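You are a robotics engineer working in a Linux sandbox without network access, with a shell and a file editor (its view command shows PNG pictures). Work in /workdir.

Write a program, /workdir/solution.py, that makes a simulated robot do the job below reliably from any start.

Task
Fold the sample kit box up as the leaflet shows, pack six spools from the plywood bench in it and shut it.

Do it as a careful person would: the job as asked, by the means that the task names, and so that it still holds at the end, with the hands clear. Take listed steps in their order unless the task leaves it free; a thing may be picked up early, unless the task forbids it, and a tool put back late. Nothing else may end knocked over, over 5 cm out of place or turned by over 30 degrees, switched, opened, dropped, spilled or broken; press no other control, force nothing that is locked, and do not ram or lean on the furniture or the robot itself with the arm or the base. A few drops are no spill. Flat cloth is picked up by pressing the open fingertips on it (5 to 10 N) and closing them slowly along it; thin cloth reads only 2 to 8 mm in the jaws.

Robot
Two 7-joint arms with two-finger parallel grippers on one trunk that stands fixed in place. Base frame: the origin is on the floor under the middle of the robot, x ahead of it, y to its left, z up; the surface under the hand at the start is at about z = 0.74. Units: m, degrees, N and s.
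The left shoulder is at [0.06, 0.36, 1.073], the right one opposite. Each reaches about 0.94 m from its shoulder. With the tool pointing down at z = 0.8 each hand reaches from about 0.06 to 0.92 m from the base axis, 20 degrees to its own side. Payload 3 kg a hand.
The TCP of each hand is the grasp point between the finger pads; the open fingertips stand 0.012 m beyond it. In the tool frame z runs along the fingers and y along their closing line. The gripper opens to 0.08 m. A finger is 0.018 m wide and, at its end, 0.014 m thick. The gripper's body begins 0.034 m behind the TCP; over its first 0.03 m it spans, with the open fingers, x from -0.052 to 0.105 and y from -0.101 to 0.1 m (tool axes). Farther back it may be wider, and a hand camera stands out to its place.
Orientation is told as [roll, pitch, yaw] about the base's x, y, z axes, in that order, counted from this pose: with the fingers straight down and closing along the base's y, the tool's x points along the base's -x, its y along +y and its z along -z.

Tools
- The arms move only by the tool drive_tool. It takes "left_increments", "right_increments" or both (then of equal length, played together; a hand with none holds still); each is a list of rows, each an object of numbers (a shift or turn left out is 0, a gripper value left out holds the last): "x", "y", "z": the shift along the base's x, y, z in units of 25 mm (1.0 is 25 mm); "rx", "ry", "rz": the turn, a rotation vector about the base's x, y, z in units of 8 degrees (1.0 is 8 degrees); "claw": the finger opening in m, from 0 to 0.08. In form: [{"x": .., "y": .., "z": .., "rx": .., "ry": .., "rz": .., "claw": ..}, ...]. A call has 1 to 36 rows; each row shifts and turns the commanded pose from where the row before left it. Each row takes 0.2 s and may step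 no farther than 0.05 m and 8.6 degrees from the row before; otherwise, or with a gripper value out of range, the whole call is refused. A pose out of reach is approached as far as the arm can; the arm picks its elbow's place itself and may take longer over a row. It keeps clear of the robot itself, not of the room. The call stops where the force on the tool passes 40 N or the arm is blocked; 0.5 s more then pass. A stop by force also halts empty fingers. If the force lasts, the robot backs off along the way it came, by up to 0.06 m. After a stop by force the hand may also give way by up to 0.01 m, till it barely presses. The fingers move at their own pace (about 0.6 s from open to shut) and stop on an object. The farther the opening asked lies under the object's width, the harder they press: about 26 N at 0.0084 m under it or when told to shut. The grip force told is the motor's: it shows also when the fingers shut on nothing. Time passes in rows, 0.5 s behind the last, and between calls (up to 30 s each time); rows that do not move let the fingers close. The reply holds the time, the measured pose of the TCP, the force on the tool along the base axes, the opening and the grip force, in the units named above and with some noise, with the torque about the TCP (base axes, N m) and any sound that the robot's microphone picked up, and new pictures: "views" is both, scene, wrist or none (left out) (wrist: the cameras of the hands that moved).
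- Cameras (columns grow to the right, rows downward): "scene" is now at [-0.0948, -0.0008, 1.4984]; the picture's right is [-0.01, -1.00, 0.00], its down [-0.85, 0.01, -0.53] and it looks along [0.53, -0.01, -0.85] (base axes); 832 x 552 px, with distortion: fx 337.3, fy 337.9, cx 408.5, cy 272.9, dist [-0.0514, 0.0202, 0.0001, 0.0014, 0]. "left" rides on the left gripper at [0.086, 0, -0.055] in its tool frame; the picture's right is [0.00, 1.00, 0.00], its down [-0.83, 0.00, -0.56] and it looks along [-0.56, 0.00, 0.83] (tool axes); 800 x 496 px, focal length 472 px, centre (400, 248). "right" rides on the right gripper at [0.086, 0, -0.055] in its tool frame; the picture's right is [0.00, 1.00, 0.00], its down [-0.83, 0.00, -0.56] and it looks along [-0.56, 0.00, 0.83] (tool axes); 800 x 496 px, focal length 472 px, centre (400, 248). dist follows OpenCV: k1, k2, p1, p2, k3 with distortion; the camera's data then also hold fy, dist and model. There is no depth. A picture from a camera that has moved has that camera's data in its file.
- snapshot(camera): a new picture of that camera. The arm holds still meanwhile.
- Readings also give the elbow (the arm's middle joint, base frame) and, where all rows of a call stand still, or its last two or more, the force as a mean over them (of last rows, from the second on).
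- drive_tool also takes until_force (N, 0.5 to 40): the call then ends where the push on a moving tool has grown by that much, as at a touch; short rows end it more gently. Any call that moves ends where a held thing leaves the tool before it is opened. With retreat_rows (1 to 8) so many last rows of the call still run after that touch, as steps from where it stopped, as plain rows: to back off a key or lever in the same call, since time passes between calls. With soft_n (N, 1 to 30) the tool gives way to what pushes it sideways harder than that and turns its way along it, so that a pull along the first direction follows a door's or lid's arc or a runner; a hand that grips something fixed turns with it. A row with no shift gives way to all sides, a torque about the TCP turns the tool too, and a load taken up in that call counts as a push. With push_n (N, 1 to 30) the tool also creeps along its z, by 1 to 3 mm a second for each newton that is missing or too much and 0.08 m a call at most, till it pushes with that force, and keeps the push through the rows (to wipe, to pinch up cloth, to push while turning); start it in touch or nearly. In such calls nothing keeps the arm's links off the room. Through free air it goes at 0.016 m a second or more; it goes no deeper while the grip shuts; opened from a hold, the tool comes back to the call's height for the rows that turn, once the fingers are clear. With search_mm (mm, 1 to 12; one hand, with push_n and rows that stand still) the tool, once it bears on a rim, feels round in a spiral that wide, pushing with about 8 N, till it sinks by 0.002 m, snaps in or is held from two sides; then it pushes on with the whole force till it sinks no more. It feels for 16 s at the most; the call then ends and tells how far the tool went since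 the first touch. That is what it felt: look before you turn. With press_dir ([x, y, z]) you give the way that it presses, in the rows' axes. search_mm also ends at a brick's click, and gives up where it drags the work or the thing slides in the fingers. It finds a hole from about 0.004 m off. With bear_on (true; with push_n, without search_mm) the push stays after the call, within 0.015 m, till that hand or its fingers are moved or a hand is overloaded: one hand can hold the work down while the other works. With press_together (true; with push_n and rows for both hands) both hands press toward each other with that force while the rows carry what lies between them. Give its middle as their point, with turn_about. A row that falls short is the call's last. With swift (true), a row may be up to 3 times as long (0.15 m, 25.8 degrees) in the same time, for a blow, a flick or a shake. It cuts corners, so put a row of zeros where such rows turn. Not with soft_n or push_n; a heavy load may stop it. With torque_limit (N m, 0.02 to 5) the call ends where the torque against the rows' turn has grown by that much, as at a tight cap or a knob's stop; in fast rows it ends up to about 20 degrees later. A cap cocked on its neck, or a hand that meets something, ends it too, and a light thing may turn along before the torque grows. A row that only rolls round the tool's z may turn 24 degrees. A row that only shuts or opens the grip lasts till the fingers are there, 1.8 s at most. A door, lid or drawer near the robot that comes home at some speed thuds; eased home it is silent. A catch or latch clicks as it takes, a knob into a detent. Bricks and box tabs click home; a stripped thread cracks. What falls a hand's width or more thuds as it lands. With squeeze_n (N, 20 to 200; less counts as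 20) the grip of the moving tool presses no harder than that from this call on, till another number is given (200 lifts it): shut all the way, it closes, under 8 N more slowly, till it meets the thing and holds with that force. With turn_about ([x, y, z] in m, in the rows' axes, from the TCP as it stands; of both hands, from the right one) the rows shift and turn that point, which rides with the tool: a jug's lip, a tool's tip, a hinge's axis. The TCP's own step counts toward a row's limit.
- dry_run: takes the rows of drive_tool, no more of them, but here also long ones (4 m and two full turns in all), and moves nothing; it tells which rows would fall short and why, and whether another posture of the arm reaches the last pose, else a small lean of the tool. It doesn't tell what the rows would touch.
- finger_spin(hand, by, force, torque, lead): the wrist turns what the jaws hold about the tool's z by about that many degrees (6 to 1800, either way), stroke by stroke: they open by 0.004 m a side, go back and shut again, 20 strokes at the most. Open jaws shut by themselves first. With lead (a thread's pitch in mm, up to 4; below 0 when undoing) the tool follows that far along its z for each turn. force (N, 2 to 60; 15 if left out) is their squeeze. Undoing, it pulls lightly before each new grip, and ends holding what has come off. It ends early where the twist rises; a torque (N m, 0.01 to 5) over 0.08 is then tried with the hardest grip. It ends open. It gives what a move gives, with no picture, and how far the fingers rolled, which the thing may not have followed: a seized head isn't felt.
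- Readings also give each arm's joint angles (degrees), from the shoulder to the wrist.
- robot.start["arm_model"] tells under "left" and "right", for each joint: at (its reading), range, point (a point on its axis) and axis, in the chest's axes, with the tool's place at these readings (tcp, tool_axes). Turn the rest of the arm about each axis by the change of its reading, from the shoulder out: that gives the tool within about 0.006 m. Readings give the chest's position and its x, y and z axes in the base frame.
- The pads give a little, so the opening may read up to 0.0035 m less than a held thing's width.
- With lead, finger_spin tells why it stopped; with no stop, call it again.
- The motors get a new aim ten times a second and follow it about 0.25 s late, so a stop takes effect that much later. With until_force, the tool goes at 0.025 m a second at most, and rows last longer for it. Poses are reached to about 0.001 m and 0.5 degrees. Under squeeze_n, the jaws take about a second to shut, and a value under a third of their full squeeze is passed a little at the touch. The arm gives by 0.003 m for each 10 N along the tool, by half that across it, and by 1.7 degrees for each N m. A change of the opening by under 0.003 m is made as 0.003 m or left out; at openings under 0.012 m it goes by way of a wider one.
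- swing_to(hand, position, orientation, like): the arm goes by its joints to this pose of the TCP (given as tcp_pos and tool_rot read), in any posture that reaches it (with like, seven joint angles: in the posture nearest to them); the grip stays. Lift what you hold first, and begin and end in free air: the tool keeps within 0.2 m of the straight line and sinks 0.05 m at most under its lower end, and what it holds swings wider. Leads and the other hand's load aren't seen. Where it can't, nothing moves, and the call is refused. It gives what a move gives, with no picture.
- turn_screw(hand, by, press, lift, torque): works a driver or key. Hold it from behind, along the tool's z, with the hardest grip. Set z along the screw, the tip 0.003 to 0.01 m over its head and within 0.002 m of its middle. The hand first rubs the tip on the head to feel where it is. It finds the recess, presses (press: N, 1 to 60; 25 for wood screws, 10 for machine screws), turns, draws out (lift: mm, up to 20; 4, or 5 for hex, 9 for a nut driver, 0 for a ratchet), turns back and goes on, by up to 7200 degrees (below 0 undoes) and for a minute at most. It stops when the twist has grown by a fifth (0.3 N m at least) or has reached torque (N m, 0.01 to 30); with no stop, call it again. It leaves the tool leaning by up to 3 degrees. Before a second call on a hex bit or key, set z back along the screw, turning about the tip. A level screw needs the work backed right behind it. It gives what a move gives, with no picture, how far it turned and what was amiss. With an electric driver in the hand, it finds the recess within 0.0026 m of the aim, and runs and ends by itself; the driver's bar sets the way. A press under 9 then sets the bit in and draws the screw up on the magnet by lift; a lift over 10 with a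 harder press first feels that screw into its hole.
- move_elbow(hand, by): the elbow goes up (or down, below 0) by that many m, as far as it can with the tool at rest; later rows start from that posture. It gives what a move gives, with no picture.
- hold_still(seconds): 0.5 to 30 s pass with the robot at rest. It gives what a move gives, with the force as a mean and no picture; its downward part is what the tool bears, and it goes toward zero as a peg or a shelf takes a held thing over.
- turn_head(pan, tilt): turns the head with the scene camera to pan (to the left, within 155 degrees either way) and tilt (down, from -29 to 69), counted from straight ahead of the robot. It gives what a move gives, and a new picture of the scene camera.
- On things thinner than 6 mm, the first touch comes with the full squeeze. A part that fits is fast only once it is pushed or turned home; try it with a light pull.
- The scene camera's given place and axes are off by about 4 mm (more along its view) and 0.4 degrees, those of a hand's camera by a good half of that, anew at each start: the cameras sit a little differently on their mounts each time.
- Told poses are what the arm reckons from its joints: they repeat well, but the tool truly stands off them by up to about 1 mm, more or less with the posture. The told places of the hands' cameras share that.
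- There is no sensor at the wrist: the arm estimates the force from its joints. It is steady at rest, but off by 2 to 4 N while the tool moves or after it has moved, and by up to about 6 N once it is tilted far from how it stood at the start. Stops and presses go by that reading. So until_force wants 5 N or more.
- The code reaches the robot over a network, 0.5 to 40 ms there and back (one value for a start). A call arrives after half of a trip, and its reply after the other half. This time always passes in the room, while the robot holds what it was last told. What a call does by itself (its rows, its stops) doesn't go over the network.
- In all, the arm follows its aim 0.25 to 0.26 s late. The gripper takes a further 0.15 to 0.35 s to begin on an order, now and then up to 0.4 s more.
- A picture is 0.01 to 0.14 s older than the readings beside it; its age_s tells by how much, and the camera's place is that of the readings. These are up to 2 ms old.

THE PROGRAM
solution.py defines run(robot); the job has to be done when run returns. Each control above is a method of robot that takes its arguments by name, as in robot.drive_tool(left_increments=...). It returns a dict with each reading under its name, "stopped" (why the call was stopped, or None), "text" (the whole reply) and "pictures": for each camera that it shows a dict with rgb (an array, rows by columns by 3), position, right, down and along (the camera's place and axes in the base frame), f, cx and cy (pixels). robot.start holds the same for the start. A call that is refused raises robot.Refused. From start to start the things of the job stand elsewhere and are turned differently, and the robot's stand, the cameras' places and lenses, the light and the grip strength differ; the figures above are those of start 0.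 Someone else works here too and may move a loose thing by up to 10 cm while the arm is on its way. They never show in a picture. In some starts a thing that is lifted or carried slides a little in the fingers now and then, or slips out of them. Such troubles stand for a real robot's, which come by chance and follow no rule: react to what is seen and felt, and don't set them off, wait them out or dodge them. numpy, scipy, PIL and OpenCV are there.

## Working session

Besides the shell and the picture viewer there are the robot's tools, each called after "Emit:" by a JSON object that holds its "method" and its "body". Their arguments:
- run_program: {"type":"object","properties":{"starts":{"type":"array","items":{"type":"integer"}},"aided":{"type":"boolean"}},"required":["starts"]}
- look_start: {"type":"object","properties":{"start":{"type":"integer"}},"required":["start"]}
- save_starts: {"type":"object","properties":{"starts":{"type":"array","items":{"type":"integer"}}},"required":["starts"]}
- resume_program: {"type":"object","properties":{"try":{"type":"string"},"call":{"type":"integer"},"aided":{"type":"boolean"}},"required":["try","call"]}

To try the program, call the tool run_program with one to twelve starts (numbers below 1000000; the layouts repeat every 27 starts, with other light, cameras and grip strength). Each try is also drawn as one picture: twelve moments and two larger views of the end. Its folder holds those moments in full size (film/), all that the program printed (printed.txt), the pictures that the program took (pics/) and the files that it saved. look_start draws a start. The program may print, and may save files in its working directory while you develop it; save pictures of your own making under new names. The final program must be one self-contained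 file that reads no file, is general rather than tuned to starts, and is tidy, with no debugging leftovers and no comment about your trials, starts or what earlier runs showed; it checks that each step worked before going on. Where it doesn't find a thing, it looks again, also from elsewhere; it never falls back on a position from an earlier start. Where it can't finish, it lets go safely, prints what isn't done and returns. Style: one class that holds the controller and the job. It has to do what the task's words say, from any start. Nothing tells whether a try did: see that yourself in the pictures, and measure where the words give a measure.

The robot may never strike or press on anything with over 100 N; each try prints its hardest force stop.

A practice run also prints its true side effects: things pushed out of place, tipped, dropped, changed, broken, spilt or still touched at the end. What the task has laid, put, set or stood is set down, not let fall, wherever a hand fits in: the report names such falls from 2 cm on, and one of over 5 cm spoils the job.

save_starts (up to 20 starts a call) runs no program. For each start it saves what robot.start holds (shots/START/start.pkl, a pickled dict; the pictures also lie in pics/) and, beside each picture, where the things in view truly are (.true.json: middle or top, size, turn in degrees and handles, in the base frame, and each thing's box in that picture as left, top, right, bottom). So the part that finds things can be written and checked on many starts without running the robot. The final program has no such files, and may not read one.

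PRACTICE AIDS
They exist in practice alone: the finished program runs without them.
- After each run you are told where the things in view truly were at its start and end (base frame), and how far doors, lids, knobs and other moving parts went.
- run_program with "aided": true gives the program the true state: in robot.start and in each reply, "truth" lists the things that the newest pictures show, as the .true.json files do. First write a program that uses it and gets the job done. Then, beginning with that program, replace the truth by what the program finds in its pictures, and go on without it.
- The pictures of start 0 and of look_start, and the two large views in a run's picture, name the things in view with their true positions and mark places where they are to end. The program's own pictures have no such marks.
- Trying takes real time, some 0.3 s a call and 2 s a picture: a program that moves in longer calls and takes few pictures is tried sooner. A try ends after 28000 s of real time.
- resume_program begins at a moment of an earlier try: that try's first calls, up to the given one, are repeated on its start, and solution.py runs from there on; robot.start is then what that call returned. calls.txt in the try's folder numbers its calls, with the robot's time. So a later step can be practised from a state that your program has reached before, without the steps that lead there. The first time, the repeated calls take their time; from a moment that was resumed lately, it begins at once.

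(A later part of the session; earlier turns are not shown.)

```bash
cd /workdir && ls && wc -l src/*.py
```

```text
arm.py
build.sh
dev.py
dv.py
e.py
ed.py
f.sh
flow.py
g.sh
job.py
k1.py
k2.py
k3.py
k4.py
k5.py
kin.py
kin2.py
kk.sh
lg.sh
lib.py
lid.py
lw.sh
mk.sh
mont.py
old_front.py
old_lid.py
old_lid2.py
ov.py
p1.py
p2.py
p3.py
p4.py
pics
rp.py
runs
shots
sim.py
solution.py
src
start0
steps.py
t1.py
t2.py
t3.py
t4.py
t5.py
tab.py
tmp
x0.py
x1.py
  159 src/1_geo.py
  253 src/2_see.py
  161 src/3_arm.py
  378 src/4_ctl.py
  381 src/5_job.py
  298 src/6_end.py
   99 src/dev.py
 1729 total
```

```bash
cd /workdir && cat src/1_geo.py
```

```text
"""Folds the sample kit box as its leaflet shows, packs six spools in it and shuts it.

Lengths are in mm and angles in degrees. Moves are given in the box frame: its origin lies on
the bench under the middle of the box's floor, u runs toward the lid, v to the left and z up.
The box's place and the angle of every crease are measured by fitting a hinged model of the
blank to the camera pictures. Folded card springs back, so each crease is bent past its goal.
"""
from collections import namedtuple
from itertools import product, takewhile

import cv2
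import numpy as np
from scipy.spatial.transform import Rotation

X, Y, Z = np.eye(3)
HANDS = ("left", "right")
OTHER = {"left": "right", "right": "left"}
SIGN = {"left": 1, "right": -1}
DOWN = np.diag([-1.0, 1.0, -1.0])   # tool axes with the fingers down, closing along y
TIP = 12.0                          # fingertips beyond the TCP
FINGER = 14.0                       # thickness of a fingertip
HALF = 1.35                         # half the card's thickness
SPOOL_RADIUS, SPOOL_HEIGHT = 22.0, 24.0

# A hand's aim: the point between its fingertips, its axes, its opening, its travel per row.
Pose = namedtuple("Pose", "tip axes claw step", defaults=(None, None))


class Stopped(Exception):
    """A move or a check within a step went wrong; the step may be tried again."""


class Failed(Exception):
    """The job cannot be finished."""


# ---------------------------------------------------------------- geometry

def sin(angle):
    return np.sin(np.radians(angle))


def cos(angle):
    return np.cos(np.radians(angle))


def unit(angle):
    return np.array([cos(angle), sin(angle)])


def norm(vectors):
    return np.linalg.norm(vectors, axis=-1)


def turn(axis, angle):
    """Rotation matrices about unit axes; both arguments may be stacks."""
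    skew = np.cross(np.eye(3), np.asarray(axis)[..., None, :])
    angle = np.asarray(angle, float)[..., None, None]
    return np.eye(3) + sin(angle) * skew + (1 - cos(angle)) * (skew @ skew)


def turn_between(start, end):
    """The rotation vector that takes one set of axes to another."""
    return Rotation.from_matrix(end @ start.T).as_rotvec(degrees=True)


def turned(vector):
    return Rotation.from_rotvec(vector, degrees=True).as_matrix()


# ---------------------------------------------------------------- the blank

def blank_panels():
    """Each panel's parent, a point and the axis of its crease, and its outline when flat."""
    def strip(u0, v0, u1, v1):
        return [(u0, -v0), (u0, v0), (u1, v1), (u1, -v1)]

    panels = {
        "floor": (None, (0, 0), Z, strip(-71.5, 94, 71.5, 94)),
        "front wall": ("floor", (-71.5, 0), Y, strip(-71.5, 94.2, -114.7, 94.2)),
        "wall top": ("front wall", (-114.7, 0), Y, strip(-114.7, 91, -121.2, 91)),
        "inner wall": ("wall top", (-121.2, 0), Y, strip(-121.2, 91, -162.7, 88.5)),
        "back wall": ("floor", (71.5, 0), -Y, strip(71.5, 94.2, 114.7, 94.2)),
        "lid": ("back wall", (114.7, 0), -Y, strip(114.7, 89.6, 247.7, 89.6)),
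        "flap": ("lid", (247.7, 0), -Y, strip(247.7, 85.2, 282.7, 73.6)),
    }
    for hand, s in SIGN.items():
        side = [(-68.3, 94), (68.3, 94), (68.3, 137.4), (-68.3, 137.4)]
        wing = [(120.2, 89.6), (120.7, 96.6), (126.7, 104.6), (138.7, 114.6), (157.7, 125),
                (228.3, 125), (241.7, 89.6)]
        panels[f"{hand} side"] = ("floor", (0, s * 94), s * X, np.multiply(side, (1, s)))
        panels[f"{hand} wing"] = ("lid", (0, s * 89.6), s * X, np.multiply(wing, (1, s)))
        for end, e, far in (("front", -1, 124.7), ("back", 1, 118.3)):
            ear = [(68.3, 97.5), (far, 97.5), (far, 125), (far - 20, 135.5), (68.3, 135.5)]
            panels[f"{hand} {end} ear"] = (f"{hand} side", (e * 68.3, 0), -e * Y,
                                           np.multiply(ear, (e, s)))
    return panels


PANELS = blank_panels()
NAMES = list(PANELS)
PARENTS = [NAMES.index(panel[0]) if panel[0] else -1 for panel in PANELS.values()]
HINGES = np.array([(*panel[1], 0.0) for panel in PANELS.values()])
AXES = np.array([panel[2] for panel in PANELS.values()])
# A box state is x, y, z and then one angle a panel; the floor's angle is the box's heading.
SLOT = {name: 3 + i for i, name in enumerate(NAMES)}


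def blank_tables(corners=7, spacing=4.0):
    """Arrays that describe the panels as convex slabs, and points along their edges."""
    outlines, planes, printed, samples = [], [], [], []
    carried = np.eye(len(NAMES), dtype=bool)
    for i, panel in enumerate(PANELS.values()):
        if i:
            carried[i] |= carried[PARENTS[i]]
        outline = np.c_[np.array(panel[3], float), np.zeros(len(panel[3]))]
        creases = [j for j in range(1, len(NAMES)) if i in (j, PARENTS[j])]
        bounds, teal = [(*Z, HALF), (*-Z, HALF)], [True, True]
        for a, b in zip(outline, np.roll(outline, -1, 0)):
            along = (b - a) / norm(b - a)
            out = np.cross(along, Z)
            out *= np.sign(out @ (a - outline.mean(0)))
            bounds.append((*out, out @ a))
            teal.append(any(norm(np.cross([a, b] - HINGES[j], AXES[j])).max() < 0.1
                            for j in creases))
            count = max(1, int(norm(b - a) / spacing))
            samples += [(*(a + (b - a) * (k + 0.5) / count + face * Z), *along, i)
                        for k in range(count) for face in (HALF, -HALF)]
        spare = corners - len(outline)
        outlines.append(np.r_[outline, outline[[-1] * spare]])
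        planes.append(bounds + bounds[-1:] * spare)
        printed.append(teal + teal[-1:] * spare)
    samples = np.array(samples)
    samples = samples[(samples[:, 0] > -162) | (abs(abs(samples[:, 1]) - 52) > 21)]  # the tabs
    return (np.array(outlines), np.array(planes), np.array(printed), carried,
            samples[:, :3], samples[:, 3:6], samples[:, 6].astype(int))


OUTLINES, PLANES, PRINTED, CARRIED_BY, EDGE_POINTS, EDGE_WAYS, EDGE_PANELS = blank_tables()


def panel_frames(state):
    """For each panel, the rotation and shift from the flat blank to the base frame."""
    turns = turn(AXES, state[3:])
    shifts = HINGES - np.einsum("nij,nj->ni", turns, HINGES)
    shifts[0] = state[:3] + HALF * Z
    for i in range(1, len(NAMES)):
        shifts[i] = shifts[PARENTS[i]] + turns[PARENTS[i]] @ shifts[i]
        turns[i] = turns[PARENTS[i]] @ turns[i]
    return turns, shifts


def edge_points(state, shrink=1.0):
    """Points along the panels' edges in the base frame, or drawn in toward the panels' middles."""
    turns, shifts = panel_frames(state)
    points = shrink * EDGE_POINTS + (1 - shrink) * OUTLINES.mean(1)[EDGE_PANELS]
    return np.einsum("nij,nj->ni", turns[EDGE_PANELS], points) + shifts[EDGE_PANELS]
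```

```bash
cd /workdir && cat src/5_job.py
```

```text
    # ------------------------------------------------------------ finding the things

    def set_parks(self):
        self.parks = {hand: np.array([max(self.box[0], 470), self.box[1] + 250 * SIGN[hand],
                                      self.box[2] + 250]) for hand in HANDS}

    def note_surroundings(self, view):
        """The leaflet stands right behind the blank, and a rack at the bench's left end."""
        self.leaflet = edge_points(self.box)[:, 0].max() + 5
        self.rack = np.array([bench_edge(view, self.box[:3] - 60 * X, -X, 450)[0] + 68,
                              bench_edge(view, self.box[:3] + (50, 350, 0), Y, 150)[1] + 18])

    def find_blank(self):
        """Finds the flat blank, and from several views of it how the cameras sit on the robot."""
        for attempt in range(3):
            views = self.photograph()
            guesses = [np.r_[x, y, 740, heading, np.zeros(len(NAMES) - 1)]
                       for x in (400, 550) for y in (-100, 100) for heading in (-15, 15)]
            if self.fit_box(views, [max((search(views[:1], guess, ()) for guess in guesses),
                                        key=lambda x: x[0])[1]], calibrate=True):
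                break
            self.parks = {hand: self.aims[hand][0] + (0, 60 * SIGN[hand], 20) for hand in HANDS}
            self.park()
        else:
            raise Failed("the flat box was not found")
        self.note_surroundings(views[0])
        self.set_parks()
        self.park()
        near = self.parks["left"][0] - self.box[0]
        views = []
        for u, v, z, heading in ((near, 170, 200, 0), (near, 190, 190, 60), (near, 170, 180, 120)):
            self.go({hand: [Pose(turn(Z, -self.box[3]) @ (u, s * v, z),
                                 upright(-s * heading - self.box[3]))]
                     for hand, s in SIGN.items()}, step=45)
            views += self.photograph(HANDS)
        self.park()
        self.views = self.photograph()
        self.mounts = {name: np.zeros(6) for name in CAMERAS}
        self.require(self.fit_box(views + self.views, [self.box], calibrate=True),
                     "the box was not seen well")

    def find_spools(self):
        """Lists the spools that the newest views show on the bench and in the box."""
        found = []
        for view in self.views:
            for score, top in spools_in(view, self.box[:3] + (20, 0, SPOOL_HEIGHT), (300, 480), 2):
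                if self.is_packed(top):
                    sight = view["position"] - top
                    top = top + sight * 2 * HALF / sight[2]
                found.append((score + 0.2 * (view["name"] != "scene"), top))
        self.spools = []
        for _, top in sorted(found, key=lambda x: -x[0]):
            if all(norm(top - other) > 38 for other in self.spools):
                self.spools.append(top)

    def is_packed(self, top):
        u, v, _ = self.in_box(top)
        return -70 < u < 72 and abs(v) < 94

    # ------------------------------------------------------------ the tray

    def take_edge(self, hand, edge, inward, axes, holder, push):
        """Sets the shut fingers on the bench and slides them against a flat panel's cut edge.

        The other hand goes down its path meanwhile. Gives where the edge is and the height at
        which the fingertips just touch the bench.
        """
        outside = Pose(np.array([*edge, 0.0]) - (FINGER + 2.5) * inward, axes, 0)
        self.go({hand: [shifted(outside, z=62), shifted(outside, z=9, step=20),
                        shifted(outside, z=3.5, step=1.5), shifted(outside, z=-2, step=0.6)],
                 OTHER[hand]: holder}, on_bench=True)
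        if self.script is not None:
            return np.array([*edge, 0.0])
        level = self.here(hand).tip[2] + 0.1
        self.require(abs(level) < 3, "the fingers did not reach the bench")
        outside = shifted(outside, z=level)
        self.go({hand: [outside]})
        idle, advance = self.force(hand) @ inward, 4.0
        while advance < 13:
            self.go({hand: [shifted(outside, *(advance * inward))]}, step=0.6, on_bench=True)
            felt = idle - self.force(hand) @ inward
            if felt > push:
                reached = (self.here(hand).tip - outside.tip) @ inward
                return outside.tip + (reached + FINGER) * inward - 0.7 * Z
            advance += min((push + 2.5 - felt) / 3.3, 2)
        raise Stopped("the card's edge was not felt")

    def fold_side(self, hand, u, attempt):
        """Pries a side up by its edge, gets a finger behind it and bends it well over."""
        s, name, holder = SIGN[hand], f"{hand} side", OTHER[hand]
        hinge, level = 94.0, 0.0
        hold = pressing(Pose((u, -s * 50, 3), across(holder, 12), 50), 8)

        def at(angle, radius, off=HALF, lower=0, lean=0):
            axes = upright(0, -s * lean)
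            corner = (u, s * (hinge + radius * cos(angle) + off * sin(angle)),
                      level + HALF + radius * sin(angle) - off * cos(angle) - lower)
            return Pose(corner + s * FINGER * axes[:, 1], axes, 0)

        def over(angle):
            return at(angle, 33, lean=np.interp(angle, (80, 120), (0, 18)))

        self.go({hand: [Pose((u, s * 158, 75), upright(0), 0)], holder: hold[:1]}, step=45)
        self.look_before_touching()
        if self.angle(name) < 10:
            _, edge, level = self.take_edge(hand, (u, s * 137.4), -s * Y, upright(0), hold,
                                            5.5 + 1.5 * attempt)
            hinge = abs(edge) - 43.4
            self.go({hand: [at(angle, 39.9 - 0.4 * attempt, 0.65) for angle in range(3, 40, 3)]},
                    step=4, hold=4, on_bench=True)
            self.go({hand: [at(24, 45), at(12, 46), at(3, 46)]}, step=10)
            self.look({name: 15})
            self.require(self.angle(name) > 8, f"the {name} slipped off the finger")
            start, hinge = 12, 94.0
        else:
            start = min(self.angle(name), 80) - 3
            low = at(start - 6, 47, lower=4 * (start > 20))
            self.go({hand: [shifted(low, z=60), shifted(low, z=20), shifted(low, z=10), low],
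                     holder: hold})
        path = [at(angle, 42.4, lower=np.interp(angle, (12, 50, 80), (7, 5, 9)))
                for angle in np.arange(start, 81, 6)]
        end = 155 + 4 * attempt * (start > 60)
        self.go({hand: path + [over(angle) for angle in (90, 100, 110, 120, 128, 133, 138, 143, 148,
                                                         152, end)]}, step=7)
        self.wait(10)
        self.go({hand: [over(135), over(120), over(100), Pose((u, s * 135, 40), upright(0)),
                        Pose((u, s * 150, 80), upright(0))]}, step=20)
        self.go({holder: self.lifted(holder, 80)})

    def fold_ears(self, hand, ends, hold_at, lean, attempt):
        """Grips the ears of one side in turn and swings them in about their creases."""
        s, holder = SIGN[hand], OTHER[hand]
        if hold_at == "lid":
            hold = pressing(Pose((170, -s * 80, 3), across(holder, 12), 50), 6)
        else:
            hold = pressing(Pose((-115, -s * 78, 3), upright(90 * s, -12, Y), 0), 7)

        def at(e, angle, claw, out=0, z=26):
            radius = 40 if e > 0 else 45
            return Pose((e * (68.3 + radius * cos(angle)), s * (94 - radius * sin(angle)), z)
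                        + out * np.array([e * sin(angle), s * cos(angle), 0]),
                        pitched(-s * angle, 0) if e > 0 else pitched(s * (angle - 180), -lean), claw)

        for i, end in enumerate(ends):
            e = 1 if end == "back" else -1
            start = max(self.angle(f"{hand} {end} ear"), 0)
            wide = 16 if start < 10 else 0
            if i == 0:
                self.go({hand: [at(e, start, 44, wide, 75)], holder: hold[:1]}, step=45)
                self.look_before_touching()
                self.go({holder: hold})
            self.go({hand: [at(e, start, 44, wide, 70)]
                     + [at(e, start, claw, wide * share) for claw, share in
                        ((44, 1), (30, 0.6), (14, 0.25), (0, 0.12), (0, 0.06), (0, 0))]}, hold=1)
            self.require(0.8 < self.opening(hand) < 6, f"the {hand} {end} ear is not in the grip")
            last = 150 + 5 * attempt * (start > 60)
            self.go({hand: [at(e, angle, 0) for angle in np.linspace(start, last, 20)]})
            self.wait(4)
            self.go({hand: [at(e, angle, 0) for angle in np.linspace(last, 100, 8)[1:]]
                     + [at(e, 100, 16)] * 3 + [at(e, 100, 16, 0, 70)]})
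        self.go({holder: self.lifted(holder, 80)})

    def roll_front(self, hand, heading, attempt):
        """Stands the front wall up, rolls it in over the ears and sets its tabs in their slots."""
        s, holder = SIGN[hand], OTHER[hand]
        hold = pressing(Pose((50, -s * 8, 5), turn(Y, 28) @ upright(s * heading), 30), 8)

        def astride(inner, along, spare):
            u, z = front_point(90, 90, inner, along)
            claw = u + 73.5 + spare
            return Pose((u - claw / 2, s * 50, z), across(hand, 12), claw)

        if self.angle("wall top") + self.angle("inner wall") < 50:
            self.raise_front(hand, hold, attempt)
            self.go({hand: [astride(0, 28, 3), astride(10, 30, 3)]}, step=3)
        else:
            self.raise_rolled_front(hand, hold)
        self.go({hand: [astride(inner, along, 3) for inner, along in
                        ((20, 32), (30, 34), (40, 35), (50, 36), (60, 37), (66, 37))]}, step=3)
        self.seat_front(hand, shifted(astride(66, 37, 0), u=-1, claw=0))
        self.go({holder: self.lifted(holder, 90)})

    def seat_front(self, hand, pinch):
        """Pinches the inner wall upright, drags its tabs into their slots and presses them home."""
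        self.clicks = 0
        self.go({hand: [pinch]}, hold=3)
        for _ in range(6):
            if self.script is None and self.opening(hand) > 10.5:
                # Rocking the hand lifts the inner wall, whose tabs drag on the floor.
                pinch = shifted(pinch, u=self.here(hand).tip[0] - pinch.tip[0] - 2)
                self.go({hand: [pinch._replace(axes=turn(Y, pitch) @ pinch.axes)
                                for pitch in (4, 0, -4, -4, -4, 0)]}, hold=1)
        if self.opening(hand) < 13:
            pinch = shifted(pinch, u=self.here(hand).tip[0] - pinch.tip[0] - 0.7)
            self.go({hand: [pinch] * 2 + [shifted(pinch, z=-11)]}, step=1, hold=2, squeeze_n=20)
            if self.script is None and self.clicks < 2:
                self.go({hand: [shifted(pinch, z=-12, axes=across(hand, lean))
                                for lean in (15, 18, 15, 12, 9, 6, 9, 12) * 2]})
        free = self.here(hand)._replace(claw=26)
        self.go({hand: [free._replace(claw=None)] + [free] * 3 + [shifted(free, z=62)]},
                squeeze_n=200)
        self.require(self.clicks >= 2, "the inner wall's tabs did not click home")
        top = Pose((-65, SIGN[hand] * 45, 48), across(hand, 12), 0)
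        self.go({hand: [shifted(top, z=26)] * 3 + [shifted(top, z=5), shifted(top, z=-6, step=2)]},
                hold=2)
        deeper = np.clip((29 - self.force(hand)[2]) / 3, 0, 6)
        self.go({hand: [shifted(top, z=-6 - deeper)]}, step=1, hold=4)
        self.go({hand: self.lifted(hand, 90)})

    def raise_front(self, hand, hold, attempt):
        """Pries the flat front up by its edge, then pushes it upright and its upper part over."""
        v, holder = SIGN[hand] * 50, OTHER[hand]

        def at(point, claw=0, lean=12):
            return Pose((point[0] - FINGER - claw / 2, v, point[1]), across(hand, lean), claw)

        def under(wall, top, out):
            return front_point(wall, top, top, 41.5 + out) - (0, 11)

        low = at(under(19, 0, 9))
        self.go({hand: [Pose((-182, v, 80), across(hand, 0), 0)], holder: hold[:1]}, step=45)
        self.look_before_touching()
        if self.angle("front wall") < 12:
            edge, _, level = self.take_edge(hand, (-164.5, v), X, across(hand, 0), hold,
                                            5.5 + 1.5 * attempt)
            path = [front_point(wall, min(0.7 * wall, 12), min(0.6 * wall, 11),
                                np.interp(wall, (0, 25), (38.3, 40)) - 0.4 * attempt, 0.65)
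                    + (edge + 163.2, level) for wall in [*np.arange(1, 15, 1.5), *range(16, 57, 3)]]
            self.go({hand: [at(point, lean=0) for point in path]}, step=7, hold=3, on_bench=True)
            self.go({hand: [at(path[-1] + (-8, 0)), at(path[-1] + (-24, -2)), shifted(low, z=30),
                            low]}, step=20)
            self.look({"front wall": 21})
            self.require(self.angle("front wall") > 11, "the front slipped off the finger")
        else:
            self.go({hand: [shifted(low, z=60), shifted(low, z=20), shifted(low, z=10), low],
                     holder: hold})
        self.go({hand: [at(under(wall, top, -1), np.clip(2 * (wall - 40), 0, 40)) for wall, top in
                        ((19, 2), (22, 4), (26, 7), (32, 9), (38, 10), (44, 10), (50, 10), (56, 10),
                         (62, 10), (68, 11))]
                 + [at(front_point(wall, top, 10, 32), 40) for wall, top in
                    ((74, 12), (80, 13), (86, 14), (90, 17))]
                 + [at(front_point(90, top, 14, along), 40) for top, along in
                    ((24, 32), (32, 33), (40, 34), (50, 35), (60, 36), (68, 37), (76, 38))]}, step=7)

    def raise_rolled_front(self, hand, hold):
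        """Pushes a front that has sprung back upright, and gets the other finger on top of it."""
        def at(wall, claw, pitch):
            u, z = np.array([-74, -9]) + 43.2 * unit(180 - wall) + unit(pitch) * claw / 2
            return Pose((u, SIGN[hand] * 50, z), turn(Y, -pitch) @ across(hand, 12), claw)

        wall = min(self.angle("front wall"), 80) - 14
        start = shifted(at(wall, 80, 10), u=-4)
        self.go({hand: [shifted(start, z=70)], OTHER[hand]: hold[:1]}, step=45)
        self.look_before_touching()
        self.go({hand: [shifted(start, z=60), shifted(start, z=20), shifted(start, z=10), start],
                 OTHER[hand]: hold})
        self.go({hand: [at(angle, 80, 10) for angle in np.linspace(wall, 90, 8)]
                 + [at(90, claw, 20) for claw in (80, 80, 72, 64, 56, 48, 42, 42)]
                 + [at(90, 42, pitch) for pitch in (15, 10, 5)]}, step=5)

    # ------------------------------------------------------------ the lid

    @staticmethod
    def on_floor(hand):
        return pressing(Pose((-30, SIGN[hand] * 12, 3), upright(0, -9, Y), 70), 7)

    def raise_back(self, hand):
        """Tips the tray to get a hand under the lid, which then bends the back wall up."""
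        s, holder = SIGN[hand], OTHER[hand]
        pivot = np.array([-72.85, 0, 0])

        def tipped(angle, claw, z=0):
            tilt = turn(Y, -angle)
            return Pose(pivot + tilt @ ((-68.3, -s * 10, 20 + z) - pivot),
                        tilt @ across(holder, 10), claw)

        waiting = behind_lid(hand, 46, 165)
        self.go({holder: [tipped(0, 30, 60)], hand: [shifted(waiting, z=50)]}, step=45)
        self.look_before_touching()
        self.go({holder: [tipped(0, 30, 45), tipped(0, 30), tipped(0, 16), tipped(0, 0)],
                 hand: [waiting]}, hold=3)
        self.require(6 < self.opening(holder) < 13, "the front wall is not in the grip")
        self.go({holder: [tipped(angle, 0, 0.5) for angle in np.linspace(0, 23, 7)]})
        self.go({hand: [behind_lid(hand, 46)]})
        shares = np.linspace(0, 1, 9)[1:]
        self.go({holder: [tipped(23 * (1 - share), 0, -3 * share ** 4) for share in shares],
                 hand: [behind_lid(hand, 46 + 4 * share) for share in shares]}, step=10)
        self.go({hand: [behind_lid(hand, wall) for wall in np.linspace(50, 94, 9)]}, step=12)
        self.wait(3)
        self.go({hand: [behind_lid(hand, wall) for wall in np.linspace(90, 36, 6)]
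                 + [behind_lid(hand, 36, 165)]}, step=20)
        self.go({holder: [tipped(0, 0)] + [tipped(0, 30)] * 3 + [tipped(0, 30, 70)],
                 hand: [behind_lid(hand, 36, 165)] * 4 + [shifted(behind_lid(hand, 36, 165), z=50)]})

    def fold_wing(self, hand, attempt):
        """Stands the lid up, sweeps its wing round with one finger and pinches it to the lid."""
        s, holder = SIGN[hand], OTHER[hand]
        hold = self.on_floor(holder)

        def at(inward, ahead, claw):
            return Pose((71.5 - ahead + claw / 2, s * (89.6 - inward), 96.5), fork(hand), claw)

        def on_wing(angle, radius):
            return (-radius * cos(angle) - HALF * sin(angle), radius * sin(angle) - HALF * cos(angle))

        wall = min(self.angle("back wall"), 60) - 5
        self.go({hand: [shifted(behind_lid(hand, wall, 160), z=50)], holder: [shifted(hold[0], z=20)]},
                step=45)
        self.look_before_touching()
        self.go({hand: [behind_lid(hand, wall, 160), behind_lid(hand, wall)], holder: hold})
        self.go({hand: [behind_lid(hand, angle) for angle in np.linspace(wall, 90, 9)]}, step=12)
        path = [at(-29, -8, 0)]
        for angle, radius, give, claw in ((12, 29, 10, 0), (25, 29, 10, 0), (38, 30, 10, 10),
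                                          (50, 31, 9, 20), (62, 32, 8, 30), (74, 33, 7, 40),
                                          (85, 34, 6, 40)):
            inward, ahead = on_wing(angle, radius)
            path.append(at(inward, ahead + give - FINGER, claw))
        self.go({hand: path}, step=4)
        path = []
        for angle, radius, give, spare in ((100, 22, 5, 14), (110, 22, 4, 10), (120, 23, 3, 6),
                                           (130, 23, 2, 2), (138, 23, 1, 0), (145, 23, 0, 0)):
            inward, ahead = on_wing(angle, radius)
            path.append(at(inward + 1, ahead + give, ahead + HALF + spare))
        self.go({hand: path}, step=3)
        self.go({hand: [path[-1]._replace(claw=max(7.5 - 3 * attempt, 0))]}, hold=3)
        self.wait(4)
        self.go({hand: [at(17, 30, 60), at(17, 35, 80), at(17, 35, 80), at(-60, 35, 80)]})
        self.go({holder: self.lifted(holder, 90)})

    def fold_flap(self, hand, clamp):
        """One hand clamps the upright lid by its flat wing; the other bends the flap forward."""
        s, hold = SIGN[clamp], self.on_floor(hand)
        crease = np.array([79, 177.0])

        def under(wall, claw, out=92):
            u, z = lid_point(wall, 0, 108, -HALF)
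            return Pose((u - claw / 2, s * out, z - np.interp(wall, (70, 86), (9, 0))),
                        fork(clamp), claw)

        def on_flap(angle, radius):
            return crease + radius * unit(90 + angle) + HALF * unit(angle)

        def at(point, claw):
            return Pose((point[0], s * 64, point[1]), across(hand, 12), claw)

        def behind(angle, radius, claw):
            return at(on_flap(angle, radius) + (FINGER + claw / 2, 0), claw)

        def astride(angle):
            claw = crease[0] + HALF + 16 - on_flap(angle, 24)[0]
            return at(on_flap(angle, 24) + (claw / 2, -1), claw)

        wall = min(self.angle("back wall"), 60) - 5
        self.go({clamp: [shifted(under(wall, 80, 165), z=30)], hand: [shifted(hold[0], z=20)]}, step=45)
        self.look_before_touching()
        self.go({clamp: [under(wall, 80, 160), under(wall, 80)], hand: hold})
        gripped = Pose((79, s * 85, 151), fork(clamp), 0)
        self.go({clamp: [under(angle, 80) for angle in np.linspace(wall, 70, 5)]
                 + [under(78, 50, 88), under(85, 20, 85), gripped]}, step=12, hold=4)
        self.require(0.8 < self.opening(clamp) < 6, "the lid is not in the grip")
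        round_lid = [Pose((-60, -s * 40, 150), upright(0), 0),
                     Pose((-50, -s * 40, 260), upright(45 * s), 0)]
        self.go({hand: self.lifted(hand, 70) + round_lid + [shifted(behind(0, 28, 0), u=10, z=45)]},
                step=45)
        self.go({hand: [shifted(behind(0, 28, 0), u=10)]})
        self.go({hand: [behind(*values) for values in ((12, 28, 0), (25, 28, 0), (38, 29, 10),
                                                       (50, 30, 20), (62, 31, 30), (74, 33, 40),
                                                       (85, 34, 40))]}, step=4)
        bent = astride(100)
        self.go({hand: [astride(90), bent]}, step=3)
        self.wait(4)
        self.go({hand: [shifted(bent, u=-10, z=14, claw=55)]
                 + [shifted(bent, u=-20, z=z, claw=80) for z in (26, 30, 75)]})
        self.go({hand: round_lid[::-1] + hold}, step=45)
        self.go({clamp: [gripped._replace(claw=80)] * 2 + [shifted(gripped, u=40, z=-5, claw=80),
                         Pose((165, s * 98, 100), fork(clamp)), Pose((165, s * 165, 100), fork(clamp)),
                         Pose((150, s * 175, 150), fork(clamp))]})
        self.go({hand: self.lifted(hand, 90)})
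```

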